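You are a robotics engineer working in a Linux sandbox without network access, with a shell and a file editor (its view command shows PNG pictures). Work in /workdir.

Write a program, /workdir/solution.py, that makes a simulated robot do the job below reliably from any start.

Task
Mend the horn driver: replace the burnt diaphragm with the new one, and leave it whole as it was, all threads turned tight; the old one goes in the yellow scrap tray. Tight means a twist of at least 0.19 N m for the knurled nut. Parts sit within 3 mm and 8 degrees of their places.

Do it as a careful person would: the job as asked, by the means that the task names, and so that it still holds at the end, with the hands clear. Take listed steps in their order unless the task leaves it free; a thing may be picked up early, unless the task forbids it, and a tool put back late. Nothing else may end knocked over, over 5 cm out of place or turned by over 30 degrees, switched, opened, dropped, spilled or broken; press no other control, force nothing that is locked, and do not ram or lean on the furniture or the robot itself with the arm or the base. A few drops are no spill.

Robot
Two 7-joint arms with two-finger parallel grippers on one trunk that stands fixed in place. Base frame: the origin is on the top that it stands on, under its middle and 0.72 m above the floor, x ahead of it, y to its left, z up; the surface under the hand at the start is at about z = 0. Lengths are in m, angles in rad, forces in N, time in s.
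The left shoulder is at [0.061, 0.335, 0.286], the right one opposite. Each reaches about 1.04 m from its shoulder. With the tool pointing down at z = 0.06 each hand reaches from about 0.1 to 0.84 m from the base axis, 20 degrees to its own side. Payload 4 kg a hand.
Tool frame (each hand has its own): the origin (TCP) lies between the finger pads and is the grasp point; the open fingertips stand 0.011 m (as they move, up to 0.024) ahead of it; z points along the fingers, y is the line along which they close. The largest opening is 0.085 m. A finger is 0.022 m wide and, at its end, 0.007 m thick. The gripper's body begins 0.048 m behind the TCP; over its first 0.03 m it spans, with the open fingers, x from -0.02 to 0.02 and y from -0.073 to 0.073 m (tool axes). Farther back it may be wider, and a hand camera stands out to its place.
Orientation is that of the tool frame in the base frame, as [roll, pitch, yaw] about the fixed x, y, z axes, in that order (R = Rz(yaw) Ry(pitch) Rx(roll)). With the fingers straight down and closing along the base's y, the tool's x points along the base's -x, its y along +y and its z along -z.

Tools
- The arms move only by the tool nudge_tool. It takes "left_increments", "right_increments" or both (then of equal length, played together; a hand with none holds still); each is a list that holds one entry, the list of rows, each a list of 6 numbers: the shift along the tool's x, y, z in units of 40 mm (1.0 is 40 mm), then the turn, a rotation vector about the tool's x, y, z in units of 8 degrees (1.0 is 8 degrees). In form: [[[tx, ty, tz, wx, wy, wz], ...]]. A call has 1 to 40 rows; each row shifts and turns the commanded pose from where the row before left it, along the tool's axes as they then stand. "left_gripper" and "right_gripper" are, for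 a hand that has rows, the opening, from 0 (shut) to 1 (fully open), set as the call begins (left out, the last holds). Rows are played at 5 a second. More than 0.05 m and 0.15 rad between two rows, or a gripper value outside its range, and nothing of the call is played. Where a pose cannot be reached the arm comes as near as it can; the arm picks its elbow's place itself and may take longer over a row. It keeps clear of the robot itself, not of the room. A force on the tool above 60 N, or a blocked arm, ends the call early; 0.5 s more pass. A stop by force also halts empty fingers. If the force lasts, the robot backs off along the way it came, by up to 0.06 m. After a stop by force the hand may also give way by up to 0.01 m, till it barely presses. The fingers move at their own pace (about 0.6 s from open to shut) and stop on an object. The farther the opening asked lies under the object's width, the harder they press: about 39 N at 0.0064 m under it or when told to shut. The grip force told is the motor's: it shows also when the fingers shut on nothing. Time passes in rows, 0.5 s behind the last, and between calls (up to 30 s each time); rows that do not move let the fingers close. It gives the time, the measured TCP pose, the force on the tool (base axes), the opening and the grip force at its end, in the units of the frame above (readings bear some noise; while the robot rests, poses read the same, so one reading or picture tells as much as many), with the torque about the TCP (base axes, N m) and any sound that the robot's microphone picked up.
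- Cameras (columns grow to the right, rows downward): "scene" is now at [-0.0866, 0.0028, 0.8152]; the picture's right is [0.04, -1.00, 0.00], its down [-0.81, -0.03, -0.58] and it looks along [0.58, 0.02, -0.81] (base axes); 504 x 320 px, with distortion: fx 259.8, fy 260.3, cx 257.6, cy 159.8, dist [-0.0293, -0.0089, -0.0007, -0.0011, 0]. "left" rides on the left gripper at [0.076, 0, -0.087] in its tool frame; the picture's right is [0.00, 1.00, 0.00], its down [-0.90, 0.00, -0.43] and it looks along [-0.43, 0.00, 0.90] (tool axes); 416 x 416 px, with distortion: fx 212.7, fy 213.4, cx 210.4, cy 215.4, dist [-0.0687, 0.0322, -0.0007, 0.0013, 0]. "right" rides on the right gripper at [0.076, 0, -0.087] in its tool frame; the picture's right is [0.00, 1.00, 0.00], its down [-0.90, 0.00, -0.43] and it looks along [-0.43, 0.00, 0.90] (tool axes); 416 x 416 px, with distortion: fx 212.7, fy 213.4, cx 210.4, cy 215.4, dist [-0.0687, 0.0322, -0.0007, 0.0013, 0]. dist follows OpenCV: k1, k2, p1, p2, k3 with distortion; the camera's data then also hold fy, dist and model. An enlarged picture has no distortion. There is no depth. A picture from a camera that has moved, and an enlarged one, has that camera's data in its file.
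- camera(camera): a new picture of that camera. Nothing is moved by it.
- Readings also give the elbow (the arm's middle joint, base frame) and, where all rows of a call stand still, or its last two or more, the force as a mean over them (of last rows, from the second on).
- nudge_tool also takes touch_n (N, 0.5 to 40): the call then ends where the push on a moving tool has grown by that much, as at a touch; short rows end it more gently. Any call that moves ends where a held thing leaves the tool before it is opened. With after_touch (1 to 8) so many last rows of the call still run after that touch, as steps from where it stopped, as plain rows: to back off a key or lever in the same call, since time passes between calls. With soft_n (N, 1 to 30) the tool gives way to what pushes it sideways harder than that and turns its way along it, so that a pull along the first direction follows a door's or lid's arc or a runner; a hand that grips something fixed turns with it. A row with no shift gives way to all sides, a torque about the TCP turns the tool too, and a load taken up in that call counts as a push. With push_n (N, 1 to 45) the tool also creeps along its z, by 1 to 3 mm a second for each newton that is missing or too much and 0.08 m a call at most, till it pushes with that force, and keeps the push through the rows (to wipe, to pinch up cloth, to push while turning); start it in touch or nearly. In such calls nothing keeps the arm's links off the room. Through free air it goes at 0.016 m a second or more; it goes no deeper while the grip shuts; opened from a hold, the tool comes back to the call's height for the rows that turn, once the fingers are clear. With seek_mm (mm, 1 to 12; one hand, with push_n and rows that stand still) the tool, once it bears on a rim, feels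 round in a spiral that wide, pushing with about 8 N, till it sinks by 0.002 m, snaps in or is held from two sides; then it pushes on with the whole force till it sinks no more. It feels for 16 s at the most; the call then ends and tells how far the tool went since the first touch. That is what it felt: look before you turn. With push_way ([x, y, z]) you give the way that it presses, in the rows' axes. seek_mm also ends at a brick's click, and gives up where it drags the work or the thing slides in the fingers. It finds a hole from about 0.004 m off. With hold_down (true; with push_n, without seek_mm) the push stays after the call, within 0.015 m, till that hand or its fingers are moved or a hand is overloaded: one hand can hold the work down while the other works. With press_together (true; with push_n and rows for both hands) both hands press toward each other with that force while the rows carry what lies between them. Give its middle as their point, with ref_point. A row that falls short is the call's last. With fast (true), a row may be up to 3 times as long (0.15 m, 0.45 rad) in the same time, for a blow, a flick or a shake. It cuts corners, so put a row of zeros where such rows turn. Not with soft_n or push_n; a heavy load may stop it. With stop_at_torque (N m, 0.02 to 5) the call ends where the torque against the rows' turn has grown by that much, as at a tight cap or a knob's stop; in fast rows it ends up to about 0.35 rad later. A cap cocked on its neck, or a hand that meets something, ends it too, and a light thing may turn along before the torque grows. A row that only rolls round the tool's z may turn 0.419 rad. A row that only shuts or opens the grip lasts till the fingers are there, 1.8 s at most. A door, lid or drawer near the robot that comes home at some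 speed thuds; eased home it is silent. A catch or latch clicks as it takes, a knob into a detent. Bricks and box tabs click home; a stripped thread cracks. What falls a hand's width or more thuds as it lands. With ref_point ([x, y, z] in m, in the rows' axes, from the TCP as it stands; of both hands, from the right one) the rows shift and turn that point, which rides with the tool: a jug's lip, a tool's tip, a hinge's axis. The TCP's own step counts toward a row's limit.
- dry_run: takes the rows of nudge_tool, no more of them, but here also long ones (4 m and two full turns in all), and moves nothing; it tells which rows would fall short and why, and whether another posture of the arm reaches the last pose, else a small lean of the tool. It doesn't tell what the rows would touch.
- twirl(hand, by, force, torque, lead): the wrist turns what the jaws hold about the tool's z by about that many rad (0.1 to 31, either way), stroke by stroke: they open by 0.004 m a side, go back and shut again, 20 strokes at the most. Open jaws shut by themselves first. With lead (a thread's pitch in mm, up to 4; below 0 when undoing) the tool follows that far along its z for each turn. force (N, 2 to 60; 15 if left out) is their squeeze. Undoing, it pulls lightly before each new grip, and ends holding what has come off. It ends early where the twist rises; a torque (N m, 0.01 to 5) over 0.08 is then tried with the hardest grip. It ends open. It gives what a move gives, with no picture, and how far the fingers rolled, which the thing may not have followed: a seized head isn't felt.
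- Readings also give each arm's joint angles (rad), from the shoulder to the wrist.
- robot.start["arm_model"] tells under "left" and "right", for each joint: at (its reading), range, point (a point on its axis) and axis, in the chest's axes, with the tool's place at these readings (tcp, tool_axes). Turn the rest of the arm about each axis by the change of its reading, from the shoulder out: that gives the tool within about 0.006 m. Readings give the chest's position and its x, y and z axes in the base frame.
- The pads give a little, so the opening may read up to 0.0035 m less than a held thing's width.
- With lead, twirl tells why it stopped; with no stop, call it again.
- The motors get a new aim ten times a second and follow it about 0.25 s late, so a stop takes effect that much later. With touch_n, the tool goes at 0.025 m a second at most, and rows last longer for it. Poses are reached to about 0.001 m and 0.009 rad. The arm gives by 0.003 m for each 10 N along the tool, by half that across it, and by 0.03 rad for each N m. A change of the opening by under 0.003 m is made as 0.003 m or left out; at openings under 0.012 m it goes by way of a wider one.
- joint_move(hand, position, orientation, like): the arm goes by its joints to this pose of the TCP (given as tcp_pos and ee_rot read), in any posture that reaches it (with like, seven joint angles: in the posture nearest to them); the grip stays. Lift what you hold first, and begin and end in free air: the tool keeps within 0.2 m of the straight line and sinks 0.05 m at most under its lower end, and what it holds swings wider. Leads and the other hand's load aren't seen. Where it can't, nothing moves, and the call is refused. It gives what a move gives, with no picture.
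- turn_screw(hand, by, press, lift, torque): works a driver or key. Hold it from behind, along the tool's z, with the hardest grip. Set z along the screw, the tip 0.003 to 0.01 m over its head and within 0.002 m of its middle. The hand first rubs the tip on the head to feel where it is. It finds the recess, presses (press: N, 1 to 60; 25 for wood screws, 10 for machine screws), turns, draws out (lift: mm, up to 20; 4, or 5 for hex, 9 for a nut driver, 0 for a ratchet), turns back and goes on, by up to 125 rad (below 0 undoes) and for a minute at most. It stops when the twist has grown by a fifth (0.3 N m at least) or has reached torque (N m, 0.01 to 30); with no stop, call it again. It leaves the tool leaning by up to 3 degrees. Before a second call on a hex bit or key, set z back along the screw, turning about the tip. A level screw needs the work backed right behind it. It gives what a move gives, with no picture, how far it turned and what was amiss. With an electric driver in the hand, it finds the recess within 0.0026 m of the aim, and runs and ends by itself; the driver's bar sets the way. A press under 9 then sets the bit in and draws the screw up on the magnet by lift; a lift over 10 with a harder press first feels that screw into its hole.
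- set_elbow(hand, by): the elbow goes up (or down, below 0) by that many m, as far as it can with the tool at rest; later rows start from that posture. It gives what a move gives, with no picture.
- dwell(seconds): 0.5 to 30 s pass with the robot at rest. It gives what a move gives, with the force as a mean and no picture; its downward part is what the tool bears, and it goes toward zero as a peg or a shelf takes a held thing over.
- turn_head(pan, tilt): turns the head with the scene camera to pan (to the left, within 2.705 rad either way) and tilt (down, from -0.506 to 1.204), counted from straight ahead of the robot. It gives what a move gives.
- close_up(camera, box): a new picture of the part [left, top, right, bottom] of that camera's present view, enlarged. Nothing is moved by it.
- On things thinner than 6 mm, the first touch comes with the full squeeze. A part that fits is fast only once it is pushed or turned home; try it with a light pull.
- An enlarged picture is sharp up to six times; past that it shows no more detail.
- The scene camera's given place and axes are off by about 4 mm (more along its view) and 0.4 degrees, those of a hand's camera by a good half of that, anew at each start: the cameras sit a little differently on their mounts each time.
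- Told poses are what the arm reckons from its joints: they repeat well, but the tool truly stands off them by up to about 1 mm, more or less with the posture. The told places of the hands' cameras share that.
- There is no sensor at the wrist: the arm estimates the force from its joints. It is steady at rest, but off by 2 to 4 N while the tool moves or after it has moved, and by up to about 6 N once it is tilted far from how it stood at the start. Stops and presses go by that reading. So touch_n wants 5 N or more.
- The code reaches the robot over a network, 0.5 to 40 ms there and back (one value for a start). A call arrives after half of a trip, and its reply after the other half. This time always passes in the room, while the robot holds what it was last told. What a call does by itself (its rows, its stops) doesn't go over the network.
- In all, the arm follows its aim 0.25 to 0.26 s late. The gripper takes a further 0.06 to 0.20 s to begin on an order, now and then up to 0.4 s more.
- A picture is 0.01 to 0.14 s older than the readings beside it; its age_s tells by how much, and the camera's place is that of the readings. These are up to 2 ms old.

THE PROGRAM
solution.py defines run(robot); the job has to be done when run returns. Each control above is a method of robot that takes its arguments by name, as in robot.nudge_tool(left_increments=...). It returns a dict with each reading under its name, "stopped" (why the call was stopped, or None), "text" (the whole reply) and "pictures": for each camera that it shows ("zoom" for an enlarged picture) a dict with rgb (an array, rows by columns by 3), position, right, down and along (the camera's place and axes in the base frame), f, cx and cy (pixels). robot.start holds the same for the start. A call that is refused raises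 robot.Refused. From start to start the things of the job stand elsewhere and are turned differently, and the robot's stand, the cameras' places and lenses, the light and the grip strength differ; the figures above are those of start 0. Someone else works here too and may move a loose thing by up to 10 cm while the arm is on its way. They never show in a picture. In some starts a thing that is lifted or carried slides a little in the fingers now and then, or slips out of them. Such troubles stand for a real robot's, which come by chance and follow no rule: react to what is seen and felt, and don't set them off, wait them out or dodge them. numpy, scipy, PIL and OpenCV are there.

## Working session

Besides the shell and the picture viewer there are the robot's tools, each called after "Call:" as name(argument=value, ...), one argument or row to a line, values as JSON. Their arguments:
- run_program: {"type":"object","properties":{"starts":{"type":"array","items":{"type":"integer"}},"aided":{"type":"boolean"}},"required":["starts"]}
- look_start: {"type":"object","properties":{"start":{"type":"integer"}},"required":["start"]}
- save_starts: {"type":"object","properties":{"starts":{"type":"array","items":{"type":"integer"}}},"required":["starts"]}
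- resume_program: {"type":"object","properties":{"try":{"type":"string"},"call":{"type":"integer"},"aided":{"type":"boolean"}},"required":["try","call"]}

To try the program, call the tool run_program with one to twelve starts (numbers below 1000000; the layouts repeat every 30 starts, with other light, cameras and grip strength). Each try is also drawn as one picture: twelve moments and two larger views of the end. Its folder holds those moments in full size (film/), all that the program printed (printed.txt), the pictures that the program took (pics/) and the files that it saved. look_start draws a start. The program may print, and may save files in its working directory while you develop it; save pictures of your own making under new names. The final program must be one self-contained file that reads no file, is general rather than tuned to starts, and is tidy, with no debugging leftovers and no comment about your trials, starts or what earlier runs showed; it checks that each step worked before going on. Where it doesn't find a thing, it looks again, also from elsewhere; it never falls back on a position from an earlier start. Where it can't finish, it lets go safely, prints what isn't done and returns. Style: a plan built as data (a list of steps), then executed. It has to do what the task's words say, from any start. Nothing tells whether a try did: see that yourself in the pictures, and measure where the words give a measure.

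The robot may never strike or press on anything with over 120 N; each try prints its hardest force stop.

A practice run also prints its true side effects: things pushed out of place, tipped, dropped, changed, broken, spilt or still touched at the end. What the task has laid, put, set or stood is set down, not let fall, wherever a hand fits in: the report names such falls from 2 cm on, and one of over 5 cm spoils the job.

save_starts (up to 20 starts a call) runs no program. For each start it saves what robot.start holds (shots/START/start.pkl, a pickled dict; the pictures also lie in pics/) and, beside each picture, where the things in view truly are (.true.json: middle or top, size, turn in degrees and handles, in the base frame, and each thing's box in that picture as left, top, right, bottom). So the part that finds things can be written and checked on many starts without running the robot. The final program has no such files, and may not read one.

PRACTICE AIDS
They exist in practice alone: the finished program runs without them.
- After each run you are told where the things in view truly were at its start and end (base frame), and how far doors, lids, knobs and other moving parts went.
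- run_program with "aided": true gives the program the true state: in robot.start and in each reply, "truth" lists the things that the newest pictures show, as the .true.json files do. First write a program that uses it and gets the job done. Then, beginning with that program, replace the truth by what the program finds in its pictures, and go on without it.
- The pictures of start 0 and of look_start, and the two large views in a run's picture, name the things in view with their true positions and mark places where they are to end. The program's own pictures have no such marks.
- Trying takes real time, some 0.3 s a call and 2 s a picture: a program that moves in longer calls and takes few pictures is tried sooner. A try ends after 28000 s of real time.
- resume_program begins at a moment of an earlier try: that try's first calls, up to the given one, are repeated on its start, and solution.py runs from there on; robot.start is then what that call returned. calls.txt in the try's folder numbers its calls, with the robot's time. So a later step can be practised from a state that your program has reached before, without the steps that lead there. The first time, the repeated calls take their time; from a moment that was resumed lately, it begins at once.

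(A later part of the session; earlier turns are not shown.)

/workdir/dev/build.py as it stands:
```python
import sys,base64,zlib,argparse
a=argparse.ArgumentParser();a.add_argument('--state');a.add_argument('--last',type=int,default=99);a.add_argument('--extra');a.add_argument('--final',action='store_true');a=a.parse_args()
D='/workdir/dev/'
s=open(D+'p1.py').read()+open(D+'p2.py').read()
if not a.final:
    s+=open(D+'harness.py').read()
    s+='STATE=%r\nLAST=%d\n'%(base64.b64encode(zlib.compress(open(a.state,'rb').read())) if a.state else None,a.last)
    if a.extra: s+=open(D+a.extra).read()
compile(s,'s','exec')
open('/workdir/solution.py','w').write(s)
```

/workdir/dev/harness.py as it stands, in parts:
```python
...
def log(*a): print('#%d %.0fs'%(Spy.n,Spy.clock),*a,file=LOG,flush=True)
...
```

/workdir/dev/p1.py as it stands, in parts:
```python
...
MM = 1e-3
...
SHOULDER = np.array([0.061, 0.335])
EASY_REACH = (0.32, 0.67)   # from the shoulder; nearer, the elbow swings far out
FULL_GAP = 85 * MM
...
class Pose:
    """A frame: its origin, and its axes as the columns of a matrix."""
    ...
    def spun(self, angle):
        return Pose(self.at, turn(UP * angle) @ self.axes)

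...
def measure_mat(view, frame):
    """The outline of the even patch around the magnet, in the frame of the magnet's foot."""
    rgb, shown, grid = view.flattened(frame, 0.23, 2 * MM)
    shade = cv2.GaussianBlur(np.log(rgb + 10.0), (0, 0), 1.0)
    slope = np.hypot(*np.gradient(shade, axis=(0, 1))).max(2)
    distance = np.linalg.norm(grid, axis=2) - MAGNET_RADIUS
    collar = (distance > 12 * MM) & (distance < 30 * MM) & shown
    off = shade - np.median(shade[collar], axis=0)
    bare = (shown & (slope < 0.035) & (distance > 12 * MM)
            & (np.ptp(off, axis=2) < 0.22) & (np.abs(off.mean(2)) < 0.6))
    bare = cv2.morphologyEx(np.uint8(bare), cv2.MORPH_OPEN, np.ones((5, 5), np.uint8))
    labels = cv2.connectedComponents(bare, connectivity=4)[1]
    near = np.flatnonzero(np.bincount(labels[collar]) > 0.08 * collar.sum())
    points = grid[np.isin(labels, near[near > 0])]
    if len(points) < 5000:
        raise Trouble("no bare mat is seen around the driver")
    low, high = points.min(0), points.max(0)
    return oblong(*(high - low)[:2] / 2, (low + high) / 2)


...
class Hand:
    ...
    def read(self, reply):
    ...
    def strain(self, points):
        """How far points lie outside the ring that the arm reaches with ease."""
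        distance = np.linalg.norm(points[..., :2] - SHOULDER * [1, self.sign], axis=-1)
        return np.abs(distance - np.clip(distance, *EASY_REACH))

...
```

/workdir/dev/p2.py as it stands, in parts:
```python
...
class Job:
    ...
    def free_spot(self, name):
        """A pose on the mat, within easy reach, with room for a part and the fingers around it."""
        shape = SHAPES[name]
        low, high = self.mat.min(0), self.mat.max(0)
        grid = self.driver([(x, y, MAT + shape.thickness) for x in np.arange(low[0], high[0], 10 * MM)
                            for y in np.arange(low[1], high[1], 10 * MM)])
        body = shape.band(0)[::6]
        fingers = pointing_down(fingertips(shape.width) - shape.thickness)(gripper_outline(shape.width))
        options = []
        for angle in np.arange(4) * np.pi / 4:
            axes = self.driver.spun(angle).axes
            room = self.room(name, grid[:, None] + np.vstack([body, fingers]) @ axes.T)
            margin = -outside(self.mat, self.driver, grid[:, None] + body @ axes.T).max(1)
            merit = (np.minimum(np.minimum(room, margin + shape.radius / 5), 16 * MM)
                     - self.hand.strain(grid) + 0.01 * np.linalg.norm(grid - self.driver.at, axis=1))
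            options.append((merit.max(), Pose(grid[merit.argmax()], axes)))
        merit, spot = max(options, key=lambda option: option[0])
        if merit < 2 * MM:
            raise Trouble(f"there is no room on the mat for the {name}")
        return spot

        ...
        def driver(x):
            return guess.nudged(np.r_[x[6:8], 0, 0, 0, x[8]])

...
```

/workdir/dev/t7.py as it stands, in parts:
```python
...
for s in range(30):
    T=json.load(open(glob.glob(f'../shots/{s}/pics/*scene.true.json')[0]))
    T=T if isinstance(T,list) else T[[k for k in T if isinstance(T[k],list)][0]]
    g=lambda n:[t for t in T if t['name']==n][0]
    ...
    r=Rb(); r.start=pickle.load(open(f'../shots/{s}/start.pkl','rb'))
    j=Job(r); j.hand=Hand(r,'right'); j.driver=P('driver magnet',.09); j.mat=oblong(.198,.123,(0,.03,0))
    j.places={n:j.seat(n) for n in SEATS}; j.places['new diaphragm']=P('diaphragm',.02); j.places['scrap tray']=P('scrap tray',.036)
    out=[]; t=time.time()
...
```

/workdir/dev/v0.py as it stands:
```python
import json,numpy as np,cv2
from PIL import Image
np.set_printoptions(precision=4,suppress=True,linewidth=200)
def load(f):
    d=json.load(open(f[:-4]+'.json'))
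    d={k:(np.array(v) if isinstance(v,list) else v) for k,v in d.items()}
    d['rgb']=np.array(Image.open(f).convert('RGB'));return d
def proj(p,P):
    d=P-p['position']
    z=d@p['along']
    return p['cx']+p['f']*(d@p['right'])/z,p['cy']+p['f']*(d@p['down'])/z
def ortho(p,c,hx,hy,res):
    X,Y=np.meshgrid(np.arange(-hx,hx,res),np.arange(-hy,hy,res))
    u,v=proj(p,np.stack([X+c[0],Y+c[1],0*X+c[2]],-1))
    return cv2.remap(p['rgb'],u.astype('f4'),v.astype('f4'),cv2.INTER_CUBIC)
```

```bash
cd /workdir/dev && python3 - <<'E'
s=open('p1.py').read()
s=s.replace("(distance < 30 * MM) & shown","(distance < 60 * MM) & shown").replace("> 0.08 * collar.sum()","> 0.04 * collar.sum()")
s=s.replace("off = shade - np.median(shade[collar], axis=0)","off = shade - np.median(shade[collar & (distance < 30 * MM)], axis=0)")
s=s.replace("(0.32, 0.67)","(0.32, 0.65)")
open('p1.py','w').write(s)
s=open('t7.py').read()
s=s.replace("j.driver=P('driver magnet',.09)","j.driver=Pose((.23,-.015,.09)).spun(-np.pi/2) if s in (4,11,13,15,24,25,29) else Pose((.515,-.07,.09))").replace("P('scrap tray',.036)","j.driver@Pose((.125,.1075,-.054))")
s=s.replace("""    T=json.load(open(glob.glob(f'../shots/{s}/pics/*scene.true.json')[0]))
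    T=T if isinstance(T,list) else T[[k for k in T if isinstance(T[k],list)][0]]""","""    T=[json.load(open(f)) for f in glob.glob(f'../shots/{s}/pics/*.true.json')]
    T=sum([t if isinstance(t,list) else t[[k for k in t if isinstance(t[k],list)][0]] for t in T],[])""")
open('t7.py','w').write(s)
E
python3 t7.py
```

```text
_start1 [-230. -230.] [230. 222.]; start10 [-202.  -96.] [200. 156.]; start11 [-196. -154.] [198.  92.]; start12 [-200.  -94.] [200. 156.]; _start2 [-230. -230.] [230. 230.]; _start3 [-200.  -94.] [198. 156.]; _start4 [-200. -156.] [200.  92.]; _start5 [-230. -230.] [196. 156.]; _start6 [-200.  -94.] [198. 156.]; _start7 [-200.  -92.] [198. 154.]; _start8 [-198.  -92.] [196. 154.]; _start9 [-202.  -94.] [200. 156.]; start10 [-202.  -96.] [200. 156.]; start11 [-196. -154.] [230. 230.]; start14 [-200.  -94.] [198. 156.]; _start2 [-200.  -94.] [198. 156.]; start24 [-196. -154.] [200.  94.]; _start5 [-230. -230.] [230. 226.]; 
0 (374 -27 y-13) 18 [((347 47 y0), 18), ((347 -133 y0), 41), ((657 -113 y45), 23), ((437 47 y0), 18)] 2.0
1 (427 106 y176) 43 [((347 47 y0), 24), ((347 -3 y90), 33), ((357 -93 y90), 30), ((657 -113 y45), 23)] 2.0
2 (391 73 y97) 25 [((347 17 y45), 17), ((347 -133 y0), 77), ((367 -53 y45), 16), ((657 -113 y45), 23)] 1.9
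3 (460 69 y64) 30 [((347 47 y0), 64), ((347 -3 y90), 33), ((357 -93 y90), 30), ((657 -113 y45), 23)] 2.0
4 (227 130 y45) 9 [((347 153 y-90), 35), ((167 153 y-45), 21), ((347 63 y-90), 18), ((157 63 y-90), 4)] 2.1
5 (401 -16 y86) 10 [((347 47 y0), 22), ((347 -133 y0), 33), ((657 -113 y45), 23), ((477 57 y0), 13)] 2.0
6 (398 -119 y92) 11 [((347 47 y0), 62), ((347 -3 y90), 33), ((657 -113 y45), 23), ((437 47 y0), 18)] 1.9
7 (344 68 y174) 6 [((347 7 y90), 25), ((347 -133 y0), 71), ((657 -113 y45), 23), ((377 -63 y0), 17)] 1.8
8 (482 56 y156) 13 [((347 47 y0), 66), ((347 -3 y90), 33), ((357 -93 y90), 30), ((657 -113 y45), 23)] 1.5
9 (322 -53 y16) 26 [((347 47 y0), 32), ((347 -133 y0), 24), ((657 -113 y45), 23), ((437 47 y0), 18)] 1.7
10 (326 -40 y-175) 26 [((347 47 y0), 29), ((347 -133 y0), 32), ((657 -113 y45), 23), ((437 47 y0), 18)] 1.9
11 (224 160 y6) 24 [((347 153 y-90), 32), ((347 103 y-90), 33), ((357 23 y-90), 13), ((287 93 y45), 15)] 1.9
12 (355 -5 y49) 16 [((347 -133 y0), 42), ((677 -133 y0), 64), ((647 -73 y0), 13), ((387 -83 y0), 14)] 1.7
13 (265 168 y-122) 24 [((347 153 y-90), 22), ((167 153 y-90), 29), ((347 63 y-90), 18), ((167 123 y-90), 19)] 1.6
14 (474 102 y15) 45 [((347 47 y0), 53), ((347 -3 y90), 33), ((357 -93 y90), 30), ((657 -113 y45), 23)] 1.5
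15 (241 159 y136) 11 [((347 153 y-90), 30), ((167 153 y0), 17), ((347 63 y-90), 18), ((167 123 y-90), 14)] 1.8
16 (487 73 y-36) 29 [((347 47 y0), 70), ((347 -3 y90), 33), ((357 -93 y90), 30), ((657 -113 y45), 23)] 1.8
17 (361 -87 y120) 28 [((347 47 y0), 42), ((347 -3 y90), 27), ((657 -113 y45), 23), ((437 47 y0), 18)] 1.7
18 (356 87 y-62) 38 [((347 7 y45), 22), ((347 -133 y0), 71), ((657 -113 y45), 23), ((377 -63 y0), 17)] 1.7
19 (401 13 y76) 8 [((347 47 y0), 16), ((347 -133 y0), 45), ((657 -113 y45), 23), ((497 57 y0), 13)] 1.9
20 (358 13 y69) 24 [((347 -133 y0), 45), ((677 -133 y0), 64), ((647 -73 y0), 13), ((457 47 y0), 13)] 1.7
21 (464 91 y94) 36 [((347 47 y0), 71), ((347 -3 y90), 33), ((357 -93 y90), 30), ((657 -113 y45), 23)] 1.7
22 (402 69 y176) 26 [((347 17 y45), 21), ((347 -133 y0), 77), ((367 -53 y45), 16), ((657 -113 y45), 23)] 1.5
23 (373 -79 y-83) 18 [((347 47 y0), 32), ((677 -133 y0), 64), ((437 47 y0), 18), ((647 -73 y0), 13)] 1.6
24 (414 126 y169) 24 [((327 153 y-45), 19), ((167 153 y-90), 87), ((257 133 y-45), 16), ((347 53 y-90), 13)] 1.6
25 (422 95 y-84) 25 [((347 153 y-90), 22), ((297 153 y0), 33), ((207 143 y0), 30), ((327 73 y-90), 15)] 1.7
26 (362 -56 y71) 26 [((347 47 y0), 22), ((677 -133 y0), 64), ((437 47 y0), 18), ((647 -73 y0), 13)] 1.7
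27 (339 82 y165) 10 [((347 17 y90), 25), ((347 -133 y0), 77), ((367 -53 y45), 16), ((657 -113 y45), 23)] 1.5
28 (487 65 y-81) 24 [((347 47 y0), 94), ((347 -3 y90), 33), ((357 -93 y90), 30), ((657 -113 y45), 23)] 1.4
29 (248 152 y-109) 16 [((347 153 y-90), 32), ((167 153 y-90), 22), ((347 63 y-90), 18), ((167 123 y-90), 10)] 1.4
```

```bash
cd /workdir/dev && python3 - <<'E'
s=open('p1.py').read()
s=s.replace("(distance < 60 * MM) & shown","(distance < 90 * MM) & (np.abs(grid[..., 1]) < 80 * MM) & shown")
s=s.replace("shade[collar & (distance < 30 * MM)]","shade[collar]")
open('p1.py','w').write(s)
s=open('p2.py').read()
s=s.replace('''            merit = (np.minimum(np.minimum(room, margin + shape.radius / 5), 16 * MM)
                     - self.hand.strain(grid) +''','''            merit = (np.minimum(np.minimum(room, 0.5 * margin + 0.1 * shape.radius + 6 * MM), 16 * MM)
                     - 0.3 * self.hand.strain(grid) +''')
open('p2.py','w').write(s)
E
python3 t7.py | awk 'NR==1 || NR==6 || NR==13 || NR==15|| NR==17 || NR==26 || NR==27 || NR==31'; python3 build.py
```

```text
_start1 [-202.  -96.] [200. 156.]; start10 [-202.  -96.] [200. 156.]; start11 [-196. -154.] [198.  92.]; start12 [-200.  -94.] [200. 156.]; _start2 [-200.  -94.] [198. 154.]; _start3 [-200.  -94.] [198. 156.]; _start4 [-200. -156.] [200.  92.]; _start5 [-198.  -92.] [196. 156.]; _start6 [-200.  -94.] [198. 156.]; _start7 [-200.  -92.] [198. 154.]; _start8 [-198.  -92.] [196. 154.]; _start9 [-202.  -94.] [200. 156.]; start10 [-202.  -96.] [200. 156.]; start11 [-198. -154.] [198.  92.]; start14 [-200.  -94.] [198. 156.]; _start2 [-200.  -94.] [198. 156.]; start24 [-196. -154.] [200.  94.]; _start5 [-198.  -92.] [196. 154.]; 
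4 (227 130 y45) 29 [((347 143 y-90), 33), ((297 143 y0), 16), ((327 73 y45), 17), ((347 -7 y45), 8)] 1.3
11 (224 160 y6) 32 [((347 143 y-90), 32), ((307 153 y0), 18), ((327 73 y45), 26), ((157 83 y-90), 17)] 1.0
13 (265 168 y-122) 6 [((347 143 y-90), 24), ((177 143 y-90), 22), ((307 83 y-90), 18), ((357 3 y-90), 13)] 1.1
15 (241 159 y136) 14 [((347 143 y-90), 29), ((177 143 y45), 19), ((327 73 y45), 22), ((157 73 y-90), 13)] 1.5
24 (414 126 y169) 24 [((327 143 y0), 23), ((177 143 y-90), 77), ((257 123 y-45), 16), ((347 53 y-90), 13)] 1.3
25 (422 95 y-84) 7 [((347 143 y-90), 22), ((297 143 y0), 33), ((207 143 y0), 30), ((327 73 y45), 17)] 1.3
29 (248 152 y-109) 7 [((347 143 y-90), 32), ((177 143 y0), 29), ((307 83 y-90), 18), ((357 3 y-90), 13)] 1.3
```

Call:
run_program(
  starts=[2,4,5,14,24,12],
  aided=true,
)

```text
start 2: the program ran to its end; ended at 450 s after 282 calls; force stops 0; side effects: none; picture: runs/011_start2/film.png
truly, at the start (base frame, m): diaphragm middle [0.391, 0.073, 0.019], turned 97.0 degrees; fibre spacer middle [0.515, -0.07, 0.064], turned 0.0 degrees; driver cover middle [0.515, -0.07, 0.081], turned 0.0 degrees; knurled nut middle [0.472, -0.07, 0.083], turned 0.0 degrees; knurled nut middle [0.558, -0.07, 0.083], turned 0.0 degrees; burnt diaphragm middle [0.515, -0.07, 0.059], turned 0.0 degrees; yellow scrap tray top [0.64, 0.038, 0.016], turned 0.0 degrees; driver leaflet middle [0.526, 0.271, 0.133], turned -6.0 degrees; driver magnet middle [0.515, -0.07, 0.051], turned 0.0 degrees; driver job board middle [0.515, -0.04, 0.006], turned 0.0 degrees; scrap tray middle [0.64, 0.038, 0.024], turned 0.0 degrees; teal t-shirt middle [0.138, 0.162, 0.026], its own corners (two of the hem, then the upper outer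 ends) [[0.19, 0.268, 0.002], [0.095, 0.174, 0.002], [0.126, 0.171, 0.006], [0.227, 0.206, 0.001]], the middle of its top edge [0.123, 0.096, 0.004], 22% lying open
truly, at the end (base frame, m): diaphragm middle [0.391, 0.073, 0.019], turned 97.0 degrees; fibre spacer middle [0.485, 0.055, 0.016], turned 0.0 degrees; driver cover middle [0.355, -0.095, 0.026], turned 90.0 degrees; knurled nut middle [0.355, 0.005, 0.019], turned 82.0 degrees; knurled nut middle [0.675, -0.125, 0.019], turned 100.0 degrees; burnt diaphragm middle [0.643, 0.037, 0.023], turned 0.0 degrees; yellow scrap tray top [0.64, 0.038, 0.016], turned 0.0 degrees; driver magnet middle [0.515, -0.071, 0.051], turned 0.0 degrees; driver job board middle [0.515, -0.041, 0.006], turned 0.0 degrees; scrap tray middle [0.64, 0.038, 0.024], turned 0.0 degrees; driver leaflet middle [0.526, 0.271, 0.133], turned -6.0 degrees
scrap burnt diaphragm: the scrap tray is nowhere to be seen
scrap burnt diaphragm: the scrap tray is nowhere to be seen
scrap burnt diaphragm: the scrap tray is nowhere to be seen
scrap burnt diaphragm: the scrap tray is nowhere to be seen
scrap burnt diaphragm: the scrap tray is nowhere to be seen
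FAILED scrap ['burnt diaphragm']

start 4: the program ran to its end; ended at 536 s after 355 calls; force stops 0; side effects: hd nut is still touched; hd cover is still touched; picture: runs/011_start4/film.png
truly, at the start (base frame, m): diaphragm middle [0.227, 0.13, 0.019], turned 45.0 degrees; fibre spacer middle [0.23, -0.015, 0.064], turned -90.0 degrees; driver cover middle [0.23, -0.015, 0.081], turned -90.0 degrees; knurled nut middle [0.23, 0.028, 0.083], turned -90.0 degrees; knurled nut middle [0.23, -0.058, 0.083], turned -90.0 degrees; burnt diaphragm middle [0.23, -0.015, 0.059], turned -90.0 degrees; yellow scrap tray top [0.338, -0.14, 0.016], turned -90.0 degrees; scrap tray middle [0.338, -0.14, 0.024], turned -90.0 degrees; driver leaflet middle [0.586, -0.071, 0.133], turned -89.0 degrees; yellow duster middle [0.401, -0.411, 0.017], its own corners [[0.402, -0.505, 0.001], [0.387, -0.399, 0.001], [0.468, -0.315, 0.001], [0.467, -0.492, 0.001]], 30% lying open; teal t-shirt middle [0.462, 0.362, 0.026], its own corners (two of the hem, then the upper outer ends) [[0.568, 0.31, 0.002], [0.474, 0.405, 0.002], [0.471, 0.374, 0.006], [0.506, 0.273, 0.001]], the middle of its top edge [0.396, 0.377, 0.004], 22% lying open; driver magnet middle [0.23, -0.015, 0.051], turned -90.0 degrees; driver job board middle [0.26, -0.015, 0.006], turned -90.0 degrees
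truly, at the end (base frame, m): diaphragm middle [0.231, -0.016, 0.059], turned 90.0 degrees; fibre spacer middle [0.23, -0.016, 0.064], turned -89.0 degrees; driver cover middle [0.23, -0.016, 0.082], turned -89.0 degrees; knurled nut middle [0.23, 0.028, 0.089], turned 47.0 degrees; knurled nut middle [0.346, 0.145, 0.019], turned 20.0 degrees; burnt diaphragm middle [0.339, -0.141, 0.023], turned -90.0 degrees; yellow scrap tray top [0.338, -0.14, 0.016], turned -90.0 degrees; driver magnet middle [0.23, -0.015, 0.051], turned -90.0 degrees; driver job board middle [0.26, -0.015, 0.006], turned -90.0 degrees; scrap tray middle [0.338, -0.14, 0.024], turned -90.0 degrees; driver leaflet middle [0.586, -0.071, 0.133], turned -89.0 degrees; teal t-shirt middle [0.462, 0.362, 0.026], its own corners (two of the hem, then the upper outer ends) [[0.568, 0.31, 0.002], [0.474, 0.405, 0.002], [0.471, 0.374, 0.006], [0.506, 0.273, 0.001]], the middle of its top edge [0.396, 0.377, 0.004], 22% lying open
start_nut far nut: the far nut does not go onto the studs
finished; real 903

start 5: the program ran to its end; ended at 444 s after 272 calls; force stops 0; side effects: none; picture: runs/011_start5/film.png
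truly, at the start (base frame, m): diaphragm middle [0.401, -0.016, 0.019], turned 86.0 degrees; fibre spacer middle [0.515, -0.07, 0.064], turned 0.0 degrees; driver cover middle [0.515, -0.07, 0.081], turned 0.0 degrees; knurled nut middle [0.472, -0.07, 0.083], turned 0.0 degrees; knurled nut middle [0.558, -0.07, 0.083], turned 0.0 degrees; burnt diaphragm middle [0.515, -0.07, 0.059], turned 0.0 degrees; yellow scrap tray top [0.64, 0.038, 0.016], turned 0.0 degrees; driver leaflet middle [0.549, 0.268, 0.133], turned -6.0 degrees; driver magnet middle [0.515, -0.07, 0.051], turned 0.0 degrees; driver job board middle [0.515, -0.04, 0.006], turned 0.0 degrees; scrap tray middle [0.64, 0.038, 0.024], turned 0.0 degrees; teal t-shirt middle [0.138, 0.162, 0.026], its own corners (two of the hem, then the upper outer ends) [[0.19, 0.268, 0.002], [0.095, 0.174, 0.002], [0.126, 0.171, 0.006], [0.227, 0.206, 0.001]], the middle of its top edge [0.123, 0.096, 0.004], 22% lying open
truly, at the end (base frame, m): diaphragm middle [0.401, -0.016, 0.019], turned 86.0 degrees; fibre spacer middle [0.487, 0.058, 0.016], turned 1.0 degrees; driver cover middle [0.657, -0.103, 0.026], turned 45.0 degrees; knurled nut middle [0.357, 0.048, 0.019], turned 31.0 degrees; knurled nut middle [0.356, -0.122, 0.019], turned 10.0 degrees; burnt diaphragm middle [0.64, 0.039, 0.023], turned 0.0 degrees; yellow scrap tray top [0.64, 0.038, 0.016], turned 0.0 degrees; driver magnet middle [0.515, -0.071, 0.051], turned 0.0 degrees; driver job board middle [0.515, -0.04, 0.006], turned 0.0 degrees; scrap tray middle [0.64, 0.038, 0.024], turned 0.0 degrees; driver leaflet middle [0.549, 0.268, 0.133], turned -6.0 degrees
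scrap burnt diaphragm: the scrap tray is nowhere to be seen
scrap burnt diaphragm: the scrap tray is nowhere to be seen
scrap burnt diaphragm: the scrap tray is nowhere to be seen
scrap burnt diaphragm: the scrap tray is nowhere to be seen
scrap burnt diaphragm: the scrap tray is nowhere to be seen
FAILED scrap ['burnt diaphragm']

start 14: the program ran to its end; ended at 453 s after 282 calls; force stops 0; side effects: none; picture: runs/011_start14/film.png
truly, at the start (base frame, m): diaphragm middle [0.474, 0.102, 0.017], turned 15.0 degrees; fibre spacer middle [0.515, -0.07, 0.064], turned 0.0 degrees; driver cover middle [0.515, -0.07, 0.081], turned 0.0 degrees; knurled nut middle [0.472, -0.07, 0.083], turned 0.0 degrees; knurled nut middle [0.558, -0.07, 0.083], turned 0.0 degrees; burnt diaphragm middle [0.515, -0.07, 0.059], turned 0.0 degrees; yellow scrap tray top [0.64, 0.038, 0.016], turned 0.0 degrees; driver magnet middle [0.515, -0.07, 0.051], turned 0.0 degrees; driver job board middle [0.515, -0.04, 0.006], turned 0.0 degrees; driver leaflet middle [0.539, 0.281, 0.133], turned 1.0 degrees; teal t-shirt middle [0.138, 0.162, 0.026], its own corners (two of the hem, then the upper outer ends) [[0.19, 0.268, 0.002], [0.095, 0.174, 0.002], [0.126, 0.171, 0.006], [0.227, 0.206, 0.001]], the middle of its top edge [0.123, 0.096, 0.004], 22% lying open
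truly, at the end (base frame, m): diaphragm middle [0.474, 0.102, 0.017], turned 15.0 degrees; fibre spacer middle [0.665, -0.096, 0.016], turned 90.0 degrees; driver cover middle [0.355, -0.094, 0.026], turned 90.0 degrees; knurled nut middle [0.355, 0.046, 0.019], turned 40.0 degrees; knurled nut middle [0.355, -0.004, 0.019], turned 100.0 degrees; burnt diaphragm middle [0.641, 0.038, 0.023], turned 0.0 degrees; yellow scrap tray top [0.64, 0.038, 0.016], turned 0.0 degrees; driver magnet middle [0.515, -0.071, 0.051], turned 0.0 degrees; driver job board middle [0.515, -0.04, 0.006], turned 0.0 degrees; scrap tray middle [0.64, 0.038, 0.024], turned 0.0 degrees; driver leaflet middle [0.539, 0.281, 0.133], turned 1.0 degrees
scrap burnt diaphragm: the scrap tray is nowhere to be seen
scrap burnt diaphragm: the scrap tray is nowhere to be seen
scrap burnt diaphragm: the scrap tray is nowhere to be seen
scrap burnt diaphragm: the scrap tray is nowhere to be seen
scrap burnt diaphragm: the scrap tray is nowhere to be seen
FAILED scrap ['burnt diaphragm']

start 24: the program ran to its end; ended at 437 s after 272 calls; force stops 0; side effects: none; picture: runs/011_start24/film.png
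truly, at the start (base frame, m): diaphragm middle [0.414, 0.126, 0.016], turned 169.0 degrees; fibre spacer middle [0.23, -0.015, 0.064], turned -90.0 degrees; driver cover middle [0.23, -0.015, 0.081], turned -90.0 degrees; knurled nut middle [0.23, 0.028, 0.083], turned -90.0 degrees; knurled nut middle [0.23, -0.058, 0.083], turned -90.0 degrees; burnt diaphragm middle [0.23, -0.015, 0.059], turned -90.0 degrees; yellow scrap tray top [0.338, -0.14, 0.016], turned -90.0 degrees; teal t-shirt middle [0.462, 0.362, 0.026], its own corners (two of the hem, then the upper outer ends) [[0.568, 0.31, 0.002], [0.474, 0.405, 0.002], [0.471, 0.374, 0.006], [0.506, 0.273, 0.001]], the middle of its top edge [0.396, 0.377, 0.004], 22% lying open; scrap tray middle [0.338, -0.14, 0.024], turned -90.0 degrees; driver leaflet middle [0.591, -0.011, 0.133], turned -90.0 degrees; yellow duster middle [0.401, -0.411, 0.017], its own corners [[0.402, -0.505, 0.001], [0.387, -0.399, 0.001], [0.468, -0.315, 0.001], [0.467, -0.492, 0.001]], 30% lying open; driver magnet middle [0.23, -0.015, 0.051], turned -90.0 degrees; driver job board middle [0.26, -0.015, 0.006], turned -90.0 degrees
truly, at the end (base frame, m): diaphragm middle [0.43, 0.08, 0.015], turned 150.0 degrees; fibre spacer middle [0.298, 0.053, 0.016], turned -41.0 degrees; driver cover middle [0.243, 0.129, 0.026], turned -135.0 degrees; knurled nut middle [0.173, 0.148, 0.019], turned -140.0 degrees; knurled nut middle [0.323, 0.149, 0.019], turned 11.0 degrees; burnt diaphragm middle [0.341, -0.143, 0.023], turned -90.0 degrees; yellow scrap tray top [0.34, -0.14, 0.016], turned -90.0 degrees; driver magnet middle [0.23, -0.015, 0.051], turned -90.0 degrees; scrap tray middle [0.34, -0.14, 0.024], turned -90.0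 degrees; driver job board middle [0.26, -0.015, 0.006], turned -90.0 degrees; teal t-shirt middle [0.462, 0.362, 0.026], its own corners (two of the hem, then the upper outer ends) [[0.568, 0.31, 0.002], [0.474, 0.405, 0.002], [0.471, 0.374, 0.006], [0.506, 0.273, 0.001]], the middle of its top edge [0.396, 0.377, 0.004], 22% lying open; driver leaflet middle [0.591, -0.011, 0.133], turned -90.0 degrees
lay_aside spacer: the spacer is not in the fingers
scrap burnt diaphragm: the scrap tray is nowhere to be seen
scrap burnt diaphragm: the scrap tray is nowhere to be seen
scrap burnt diaphragm: the scrap tray is nowhere to be seen
scrap burnt diaphragm: the scrap tray is nowhere to be seen
scrap burnt diaphragm: the scrap tray is nowhere to be seen
FAILED scrap ['burnt diaphragm']

start 12: the program ran to its end; ended at 723 s after 522 calls; force stops 0; side effects: hd nut is still touched; picture: runs/011_start12/film.png
truly, at the start (base frame, m): diaphragm middle [0.355, -0.005, 0.019], turned 49.0 degrees; fibre spacer middle [0.515, -0.07, 0.064], turned 0.0 degrees; driver cover middle [0.515, -0.07, 0.081], turned 0.0 degrees; knurled nut middle [0.472, -0.07, 0.083], turned 0.0 degrees; knurled nut middle [0.558, -0.07, 0.083], turned 0.0 degrees; burnt diaphragm middle [0.515, -0.07, 0.059], turned 0.0 degrees; yellow scrap tray top [0.64, 0.038, 0.016], turned 0.0 degrees; driver magnet middle [0.515, -0.07, 0.051], turned 0.0 degrees; driver leaflet middle [0.505, 0.26, 0.133], turned 1.0 degrees; driver job board middle [0.515, -0.04, 0.006], turned 0.0 degrees; teal t-shirt middle [0.138, 0.162, 0.026], its own corners (two of the hem, then the upper outer ends) [[0.19, 0.268, 0.002], [0.095, 0.174, 0.002], [0.126, 0.171, 0.006], [0.227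, 0.206, 0.001]], the middle of its top edge [0.123, 0.096, 0.004], 22% lying open; scrap tray middle [0.64, 0.038, 0.024], turned 0.0 degrees
truly, at the end (base frame, m): diaphragm middle [0.515, -0.071, 0.059], turned 0.0 degrees; fibre spacer middle [0.514, -0.071, 0.064], turned 0.0 degrees; driver cover middle [0.514, -0.071, 0.082], turned 0.0 degrees; knurled nut middle [0.675, -0.125, 0.019], turned 101.0 degrees; knurled nut middle [0.558, -0.071, 0.089], turned 140.0 degrees; burnt diaphragm middle [0.642, 0.038, 0.023], turned 0.0 degrees; yellow scrap tray top [0.64, 0.037, 0.016], turned 0.0 degrees; driver magnet middle [0.515, -0.071, 0.051], turned 0.0 degrees; driver job board middle [0.515, -0.041, 0.006], turned 0.0 degrees; scrap tray middle [0.64, 0.037, 0.024], turned 0.0 degrees; driver leaflet middle [0.505, 0.26, 0.133], turned 1.0 degrees; yellow duster middle [0.911, 0.101, 0.017], its own corners [[1.005, 0.102, 0.001], [0.9, 0.087, 0.001], [0.815, 0.167, 0.001], [0.992, 0.166, 0.001]], 30% lying open
scrap burnt diaphragm: the scrap tray is nowhere to be seen
put_on new diaphragm: the fingers met something on the way to the new diaphragm
put_on cover: the cover is not in the fingers
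start_nut far nut: the far nut does not go onto the studs
start_nut far nut: the far nut does not go onto the studs
start_nut far nut: the far nut does not go onto the studs
start_nut far nut: the far nut does not go onto the studs
finished; real 1194
```

```bash
cd /workdir/runs && grep -A48 'STEP start_nut' 011_start4/log.txt | sed -e 's/, (\[0.346.*//' | cut -c1-190
```

```text
#288 454s STEP start_nut ['far nut'] real 758
#289 457s     play 10 85.0 {'fast': True} True (142.0 146.0 109.1 y18.8 t-0.3,-0.0) gap84.7 [-1.7 -1.3 -0.7] [-0.01 -0.14  0.15] q7 -0.48 [-0.04 -0.05  0.59]
#290 457s   measure NUT (165.6 154.1 26.4 y-11.1 t-0.6,-0.0) -> (165.9 154.1 26.9 y-11.1 t-0.7,-0.2) [0.99] [([0.166, 0.154], [0.012, 0.026], -125.0, 0)
#291 459s     play 5 35.9 {'fast': True} True (166.2 153.8 71.5 y19.0 t0.1,-0.2) gap35.9 [-1.  -0.7 -1.1] [ 0.04 -0.16  0.18] q7 -0.41 [-0.02 -0.02  0.56]
#292 461s     play 8 None {'touch_n': 7.0} True (165.8 154.0 39.7 y19.0 t0.1,-0.2) gap35.9 [ 0.2 -0.6  1.4] [-0.2   0.01  0.44] q7 -0.39 [-0.02 -0.01  0.55]
#292 461s   feel (165.9 154.1 39.9 y18.9 t0.0,0.0) -> -0.00015781434190687425 
#293 463s     play 1 17.9  True (165.8 154.0 39.8 y19.0 t0.0,-0.1) gap25.5 [ 0.2 -0.5  1.7] [-0.25  0.03  0.42] q7 -0.38 [-0.02 -0.01  0.55]
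#294 465s     play 7 None  True (165.5 154.0 124.9 y19.0 t0.1,-0.2) gap25.5 [-1.2  0.  -2. ] [-0.21 -0.29 -0.09] q7 -0.47 [-0.02 -0.05  0.59]
#295 465s   measure NUT (165.6 154.0 112.0 y-11.1 t-0.8,-0.1) -> (165.2 154.0 110.9 y-10.9 t0.0,0.1) [0.6, 0.9] [([0.165, 0.154], [0.097, 0.111], -125.0, 0)
#295 465s   look_in_hand -> None (-0.3 -0.1 14.0 y29.9 t0.1,0.1)
#296 471s     play 25 None  True (228.8 27.5 124.3 y-176.5 t-0.0,0.2) gap25.5 [-0.8  0.7 -0.8] [-0.24 -0.25  0.29] q7 2.18 [ 0.12 -0.16  0.67]
#297 471s   measure NUT (229.1 27.4 110.3 y153.6 t-0.1,-0.1) -> (229.1 27.6 110.8 y153.6 t-0.3,-0.1) [0.91] [([0.229, 0.027], [0.097, 0.111], 44.0, 0)
#297 471s   look_in_hand -> None (-0.3 0.0 13.5 y29.9 t0.3,0.2)
#298 472s     play 1 None  True (229.0 27.7 117.7 y-176.0 t-0.0,0.1) gap25.5 [-1.2 -0.2 -2.3] [-0.02 -0.28  0.27] q7 2.19 [ 0.13 -0.16  0.66]
#299 472s     play 1 None  True (230.1 27.7 117.5 y-176.0 t-0.5,0.2) gap25.5 [-2.1 -0.4 -1.4] [ 0.   -0.38  0.03] q7 2.20 [ 0.13 -0.16  0.66]
#300 473s     play 1 None  True (230.0 26.5 118.5 y-176.5 t-0.5,0.2) gap25.5 [-2.3  0.7 -2. ] [-0.27 -0.3   0.01] q7 2.19 [ 0.13 -0.16  0.66]
#301 474s     play 1 None  True (229.1 27.9 118.2 y-176.5 t-0.5,0.2) gap25.5 [-1.6  0.5 -1.7] [-0.01 -0.25  0.12] q7 2.19 [ 0.13 -0.16  0.66]
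#302 474s     play 1 None  True (229.7 26.6 117.6 y-176.0 t-0.0,0.2) gap25.5 [-1.2  0.1 -1.8] [-0.13 -0.13  0.18] q7 2.19 [ 0.13 -0.16  0.66]
#302 474s   settle_at (229.4 27.3 118.0 y-176.2 t-0.3,0.1) -> None (229.7 26.6 117.6 y-176.0 t-0.0,0.2)
#303 476s   ! ['stopped in row 4 (right hand): the force on the tool changed by as much as was asked; the commanded pose now l']
#303 476s     play 8 None {'touch_n': 6.0} False (229.4 27.3 112.8 y-176.0 t-0.0,0.1) gap25.5 [-1.1  0.1  0.3] [-0.03 -0.24  0.12] q7 2.19 [ 0.13 -0.15  0.66]
#303 476s   feel (229.4 27.3 102.0 y-176.2 t-0.3,0.1) -> 0.010786253144127862 
#304 477s     play 3 None  True (229.2 27.1 119.5 y-176.0 t-0.0,0.1) gap25.5 [-1.4  0.6 -2.4] [-0.24 -0.25 -0.15] q7 2.18 [ 0.13 -0.16  0.66]
#305 477s   measure NUT (229.5 27.2 106.0 y154.1 t-0.3,0.0) -> (229.4 27.2 106.0 y154.2 t-0.2,-0.1) [0.88] [([0.229, 0.027], [0.092, 0.106], 44.0, 0)
#305 477s   look_in_hand -> None (-0.2 0.0 13.5 y29.8 t0.2,0.0)
#306 478s     play 1 None  True (229.2 27.2 118.0 y-176.2 t-0.0,0.1) gap25.5 [-1.4  0.9 -1.1] [-0.2  -0.23  0.15] q7 2.18 [ 0.13 -0.16  0.66]
#306 478s   settle_at (229.4 27.4 118.0 y-176.4 t-0.2,-0.0) -> None (229.2 27.2 118.0 y-176.2 t-0.0,0.1)
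#307 480s   ! ['stopped in row 6 (right hand): the force on the tool changed by as much as was asked; the commanded pose now l']
#307 480s     play 9 None {'touch_n': 6.0} False (229.4 27.3 113.0 y-176.5 t-0.0,0.1) gap25.5 [-2.6 -1.3 -0.7] [-0.08 -0.53  0.2 ] q7 2.17 [ 0.13 -0.15  0.66]
#307 480s   feel (229.4 27.4 102.0 y-176.4 t-0.2,-0.0) -> 0.011039804173719416 
#308 481s     play 3 None  True (228.9 27.4 119.5 y-176.5 t-0.0,0.1) gap25.5 [-0.4 -0.9 -2.5] [ 0.14 -0.16 -0.25] q7 2.17 [ 0.13 -0.16  0.66]
#309 481s   measure NUT (229.1 27.5 106.0 y153.6 t-0.2,-0.1) -> (229.4 27.2 105.6 y153.7 t-0.2,-0.1) [0.86] [([0.229, 0.027], [0.092, 0.106], 44.0, 0)
#309 481s   look_in_hand -> None (-0.5 -0.2 13.9 y29.8 t0.2,0.0)
#310 481s     play 1 None  True (229.1 28.5 118.0 y-176.5 t-0.0,0.1) gap25.5 [-1.5  0.6 -2.7] [-0.01 -0.2  -0.02] q7 2.17 [ 0.13 -0.16  0.66]
#311 482s     play 1 None  True (229.4 28.2 119.2 y-176.5 t-0.5,0.1) gap25.5 [-2.3  1.2 -1.7] [-0.26 -0.45  0.01] q7 2.18 [ 0.13 -0.16  0.66]
#312 483s     play 1 None  True (228.1 28.1 118.7 y-176.4 t-0.5,0.1) gap25.5 [-2.6  0.5 -1.8] [-0.13 -0.37  0.15] q7 2.18 [ 0.13 -0.16  0.66]
#313 484s     play 1 None  True (228.1 29.4 118.6 y-176.4 t-0.0,0.1) gap25.5 [-2.   0.  -1.6] [-0.03 -0.28  0.08] q7 2.16 [ 0.13 -0.15  0.66]
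#314 484s     play 1 None  True (229.1 28.2 118.4 y-176.5 t-0.0,0.1) gap25.5 [-1.5  0.  -1.3] [-0.02 -0.28 -0.03] q7 2.17 [ 0.13 -0.16  0.66]
#314 484s   settle_at (228.7 28.4 118.4 y-176.5 t-0.2,0.0) -> None (229.1 28.2 118.4 y-176.5 t-0.0,0.1)
#315 486s   ! ['stopped in row 5 (right hand): the force on the tool changed by as much as was asked; the commanded pose now l']
#315 486s     play 8 None {'touch_n': 6.0} False (228.8 28.1 112.8 y-176.5 t0.0,-0.0) gap25.5 [-0.1  0.4  0.7] [-0.15 -0.13  0.28] q7 2.17 [ 0.13 -0.15  0.66]
#315 486s   feel (228.7 28.4 102.4 y-176.5 t-0.2,0.0) -> 0.010376311940150349 
#316 487s     play 3 None  True (229.0 28.0 119.9 y-176.5 t-0.0,0.1) gap25.5 [-1.4 -0.8 -1.3] [-0.1  -0.28 -0.1 ] q7 2.16 [ 0.13 -0.16  0.66]
#317 487s   measure NUT (229.5 27.8 106.0 y153.8 t-0.2,-0.1) -> (229.1 28.1 106.1 y153.8 t-0.2,-0.0) [0.88] [([0.229, 0.028], [0.092, 0.106], 44.0, 0)
#317 487s   look_in_hand -> None (-0.1 0.1 13.8 y29.7 t0.2,0.1)
#318 488s     play 1 None  True (230.2 26.7 118.0 y-176.5 t-0.0,0.1) gap25.5 [-0.4 -0.1 -1.6] [-0.19 -0.04 -0.09] q7 2.17 [ 0.13 -0.16  0.66]
#318 488s   settle_at (230.1 26.5 118.3 y-176.6 t-0.2,0.1) -> None (230.2 26.7 118.0 y-176.5 t-0.0,0.1)
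#319 490s   ! ['stopped in row 5 (right hand): the force on the tool changed by as much as was asked; the commanded pose now l']
#319 490s     play 8 None {'touch_n': 6.0} False (229.8 27.2 112.9 y-176.4 t-0.5,0.1) gap25.5 [-0.8 -0.1  1.1] [-0.16 -0.11  0.17] q7 2.18 [ 0.13 -0.15  0.66]
```

```bash
cd /workdir/runs && cat > ../lg.sh <<'E'
#!/bin/bash
# usage: lg.sh run from to
awk -v a=$2 -v b=$3 '{n=substr($1,2)+0; if(n>=a&&n<=b)print}' /workdir/runs/$1/log.txt | grep -v '  feel \|settle_at' | sed -e 's/ q7.*//' -e "s/{'fast': True}/F/" -e 's/ cpu.*//' -e 's/  */ /g' -e "s/the commanded pose.*//" -e 's/\[ /[/g' | cut -c1-${4:-200}
E
chmod +x ../lg.sh; grep -n PRINT 011_start12/log.txt | cut -c1-100; grep PRINT 011_start24/log.txt | head -1; n=$(grep 'PRINT.*fingers met' 011_start12/log.txt | cut -d' ' -f1 | tr -d '#'); ../lg.sh 011_start12 $((n-3)) $((n+22))
```

```text
280:#239 388s PRINT scrap burnt diaphragm: the scrap tray is nowhere to be seen
295:#252 409s PRINT put_on new diaphragm: the fingers met something on the way to the new diaphragm
363:#301 478s PRINT put_on cover: the cover is not in the fingers
467:#370 550s PRINT start_nut far nut: the far nut does not go onto the studs
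547:#419 602s PRINT start_nut far nut: the far nut does not go onto the studs
616:#457 646s PRINT start_nut far nut: the far nut does not go onto the studs
696:#506 700s PRINT start_nut far nut: the far nut does not go onto the studs
724:#522 723s PRINT finished; real 1194
#211 346s PRINT lay_aside spacer: the spacer is not in the fingers
#249 405s play 13 85.0 F True (340.7 -22.1 105.2 y49.0 t-0.1,0.1) gap85.1 [0.1 0.5 0.5] [-0.14 0.15 0.14]
#250 405s measure NEW (357.1 -3.3 22.6 y49.1 t-0.1,0.3) -> (355.6 -5.2 20.2 y49.0 t-0.0,0.2) [1.0] [([0.355, -0.006], [0.012, 0.027], 49.0, 0)]
#251 407s play 6 61.6 F True (355.0 -4.8 64.3 y49.0 t-0.2,0.0) gap61.1 [0.7 0.5 1. ] [-0.32 0.26 0.18]
#252 409s ! ['stopped in row 7 (right hand): the force on the tool changed by as much as was asked; 
#252 409s play 8 None {'touch_n': 7.0} False (355.9 -4.7 45.5 y49.0 t-0.1,0.1) gap61.1 [-1.2 0. 1.4] [-0.07 0.09 0.15]
#252 409s PRINT put_on new diaphragm: the fingers met something on the way to the new diaphragm
#253 411s play 3 66.1 True (355.9 -4.9 75.1 y49.0 t0.0,-0.0) gap66.2 [0.4 -0.2 -1.6] [-0.1 0.13 0.08]
#254 413s play 6 85.0 F True (339.1 -24.0 102.7 y49.0 t0.0,-0.0) gap85.1 [-0.6 -0.7 -0.3] [-0.22 -0.05 0.22]
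#255 413s measure NEW (355.6 -5.2 20.2 y49.0 t-0.0,0.2) -> None [0.26, 0.27, 0.28, 0.28, 0.28, 0.23, 0.2, 0.17, 0.28] [([0.377, -0.028], [0.012, 0.027], 57.0, 0)]
#256 416s play 11 85.0 F True (514.4 -71.8 330.1 y89.8 t0.2,0.2) gap85.1 [-0.7 -0.4 -0.7] [-0.08 0. 0.2 ]
#258 416s measure NEW (375.7 -26.5 19.9 y55.0 t0.0,-0.0) -> (377.2 -27.7 20.3 y56.5 t0.1,0.3) [1.0] [([0.377, -0.028], [0.012, 0.027], 57.0, 0)]
#259 421s play 11 85.0 F True (362.9 -48.8 102.6 y56.5 t-0.0,0.0) gap85.1 [-0.2 0.9 -1.5] [-0.5 0.06 0.13]
#260 421s measure NEW (377.2 -27.7 20.3 y56.5 t0.1,0.3) -> (377.1 -27.4 20.1 y56.4 t-0.2,0.2) [0.99] [([0.377, -0.028], [0.012, 0.027], 57.0, 0)]
#261 424s play 6 61.6 F True (376.7 -27.6 64.4 y56.5 t-0.0,0.0) gap61.1 [0.3 0.1 0.7] [-0.05 0.06 0.13]
#262 426s play 8 None {'touch_n': 7.0} True (376.8 -28.1 32.6 y56.5 t-0.1,0.1) gap61.1 [1. 1.1 1.2] [-0.39 0.41 0.28]
#263 427s play 1 43.6 True (377.1 -27.6 33.2 y56.5 t-0.0,0.0) gap51.4 [0.6 0.8 1. ] [-0.28 0.26 0.18]
#264 429s play 7 None True (377.9 -27.5 118.7 y56.5 t-0.0,0.0) gap51.4 [0.5 0.4 -1.7] [-0.36 0.03 0.23]
#265 429s measure NEW (378.0 -27.4 105.6 y56.4 t-0.2,0.2) -> (377.5 -27.6 105.5 y56.4 t0.2,-0.4) [0.86] [([0.377, -0.028], [0.097, 0.112], 57.0, 0)]
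#265 429s look_in_hand -> None (-0.3 -0.3 13.2 y0.1 t-0.2,0.4)
#266 432s play 12 None True (515.2 -71.8 117.7 y0.4 t-0.2,-0.2) gap51.4 [0.3 -1.3 -1.2] [0. 0.18 0.1 ]
#267 432s measure NEW (514.9 -71.6 104.5 y0.3 t-0.0,-0.2) -> (515.3 -71.9 104.8 y0.4 t-0.2,0.1) [0.86] [([0.515, -0.072], [0.096, 0.111], 0.0, 0)]
#267 432s look_in_hand -> None (0.1 0.0 12.9 y0.0 t-0.4,0.1)
#268 433s play 1 None True (514.9 -71.2 111.6 y-0.1 t-0.1,-0.2) gap51.4 [0. -1.3 1.1] [-0.1 0.1 0.26]
#269 434s play 1 None True (514.8 -71.5 111.6 y-0.1 t-0.2,-0.2) gap51.4 [0.3 -1.3 1.1] [-0.1 0.13 0.27]
#270 434s play 1 None True (515.7 -71.5 112.4 y-0.1 t-0.7,-0.2) gap51.4 [1.3 0.6 -0.8] [-0.23 0.14 -0.02]
#271 435s play 1 None True (515.3 -71.3 112.0 y0.4 t-0.7,0.3) gap51.4 [1.5 1.3 -0.3] [-0.22 0.42 0.05]
#272 440s play 21 None {'touch_n': 6.0} True (515.3 -70.9 73.3 y0.4 t-0.2,-0.1) gap51.4 [0.8 -1.3 2.2] [0.12 0.18 0.24]
#273 441s play 1 56.6 True (515.8 -71.0 72.2 y0.0 t-0.1,-0.0) gap57.0 [0.2 -1.1 1.2] [0.05 0.04 0.2 ]
#274 442s play 2 None True (515.0 -71.6 102.3 y-0.1 t-0.1,-0.0) gap57.0 [0.7 0.7 -2.9] [-0.21 0.19 -0.1 ]
```

```bash
cd /workdir/runs; n=$(grep 'PRINT.*not in the fing' 011_start24/log.txt | cut -d' ' -f1 | tr -d '#'); ../lg.sh 011_start24 $((n-4)) $((n+4)); echo;  n=$(grep 'PRINT.*not in the fing' 011_start12/log.txt | cut -d' ' -f1 | tr -d '#'); ../lg.sh 011_start12 $((n-5)) $((n+5))
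```

```text
#207 340s play 9 None {'touch_n': 7.0} True (229.2 -14.9 81.8 y90.3 t-0.0,-0.0) gap61.1 [-0.9 0.8 1.4] [-0.07 -0.06 0.17]
#208 341s play 1 43.6 True (229.3 -14.9 82.1 y90.3 t-0.0,0.1) gap52.1 [-0.9 0.8 1.7] [-0.08 -0.05 0.18]
#209 343s play 9 None True (229.4 -14.5 120.8 y90.3 t-0.0,0.1) gap52.1 [-1.2 1. -1.8] [-0.09 -0.08 -0.06]
#210 343s measure SPACER (229.4 -14.5 106.6 y90.1 t0.0,-0.0) -> (228.9 -14.9 107.2 y90.0 t-0.2,-0.6) [0.85] [([0.229, -0.015], [0.099, 0.107], -90.0, 0)]
#210 343s look_in_hand -> None (-0.4 -0.5 13.6 y0.3 t-0.5,-0.2)
#211 346s ! ['stopped in row 10 (right hand): the held thing left the tool; 
#211 346s play 17 None False (293.5 50.2 135.1 y152.0 t0.2,-0.2) gap42.9 [0.2 -0.8 0.3] [0.13 0.03 0.02]
#211 346s PRINT lay_aside spacer: the spacer is not in the fingers
#212 347s play 3 47.9 True (293.3 50.0 165.6 y152.0 t0.2,-0.2) gap47.9 [0.2 -0.1 -1.7] [0.04 0.02 -0.01]
#213 352s play 16 85.0 F True (271.4 61.4 102.8 y-28.4 t-0.2,0.2) gap84.8 [-0.8 1.4 0. ] [-0.13 -0.13 0.11]
#214 352s measure SPACER (293.6 49.5 19.9 y151.7 t0.0,0.0) -> (297.4 52.5 21.2 y138.8 t-0.4,-0.0) [1.0] [([0.298, 0.053], [0.012, 0.02], -41.0, 0)]
#214 352s STATE 6 call 214
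#214 352s STEP scrap ['burnt diaphragm'] real 693
#215 354s play 10 85.0 F True (230.0 -15.1 330.6 y0.2 t-0.1,0.1) gap84.8 [-0.4 0.5 0.3] [-0.04 0.07 -0.01]

#296 471s play 8 85.0 F True (620.7 -65.4 104.9 y0.1 t0.2,-0.1) gap84.7 [-0.1 0.3 0.6] [-0.17 -0.15 0.19]
#297 471s measure COVER (645.4 -65.4 21.3 y-0.0 t-0.9,-0.2) -> (645.6 -65.1 21.2 y-0.0 t-0.9,0.0) [0.99] [([0.645, -0.065], [0.012, 0.039], 0.0, 0)]
#298 473s play 5 61.6 F True (646.4 -65.1 66.5 y0.1 t0.2,-0.1) gap62.2 [1.7 0.6 1.2] [-0.15 0.29 -0.09]
#299 475s play 9 None {'touch_n': 7.0} True (645.9 -65.1 33.1 y0.1 t0.2,-0.1) gap62.2 [1.2 -0.6 -0.6] [-0.21 0.37 0.02]
#300 476s play 1 43.6 True (645.3 -65.3 34.4 y0.1 t0.2,-0.2) gap51.4 [0.4 -0.4 0.2] [-0.11 0.39 0.08]
#301 478s ! ['stopped in row 6 (right hand): the held thing left the tool; 
#301 478s play 7 None False (646.1 -65.2 104.4 y0.1 t-0.1,-0.1) gap43.3 [0.1 1.7 -2.8] [-0.36 0.25 -0.1 ]
#301 478s PRINT put_on cover: the cover is not in the fingers
#302 480s play 4 48.3 True (646.2 -65.5 134.1 y0.1 t-0.1,-0.1) gap48.1 [0.4 0.3 -1.4] [-0.19 0.18 0.02]
#303 481s play 4 85.0 F True (621.7 -65.1 102.4 y0.1 t-0.1,-0.1) gap85.1 [0.9 -0.1 0.8] [-0.11 0.16 0.14]
#304 481s measure COVER (646.4 -65.2 19.9 y-0.0 t0.0,0.0) -> (647.7 -64.8 21.3 y-0.0 t-0.9,-0.2) [0.99] [([0.647, -0.065], [0.012, 0.039], 0.0, 0)]
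#305 484s play 5 61.6 F True (647.6 -64.6 65.3 y0.1 t-0.1,-0.1) gap62.2 [1. -1.1 -0.6] [0.01 0.4 0.11]
#306 486s play 8 None {'touch_n': 7.0} True (647.5 -65.2 33.1 y0.1 t-0.2,-0.1) gap62.2 [-0.8 1.2 1.3] [-0.27 0.14 0.24]
```

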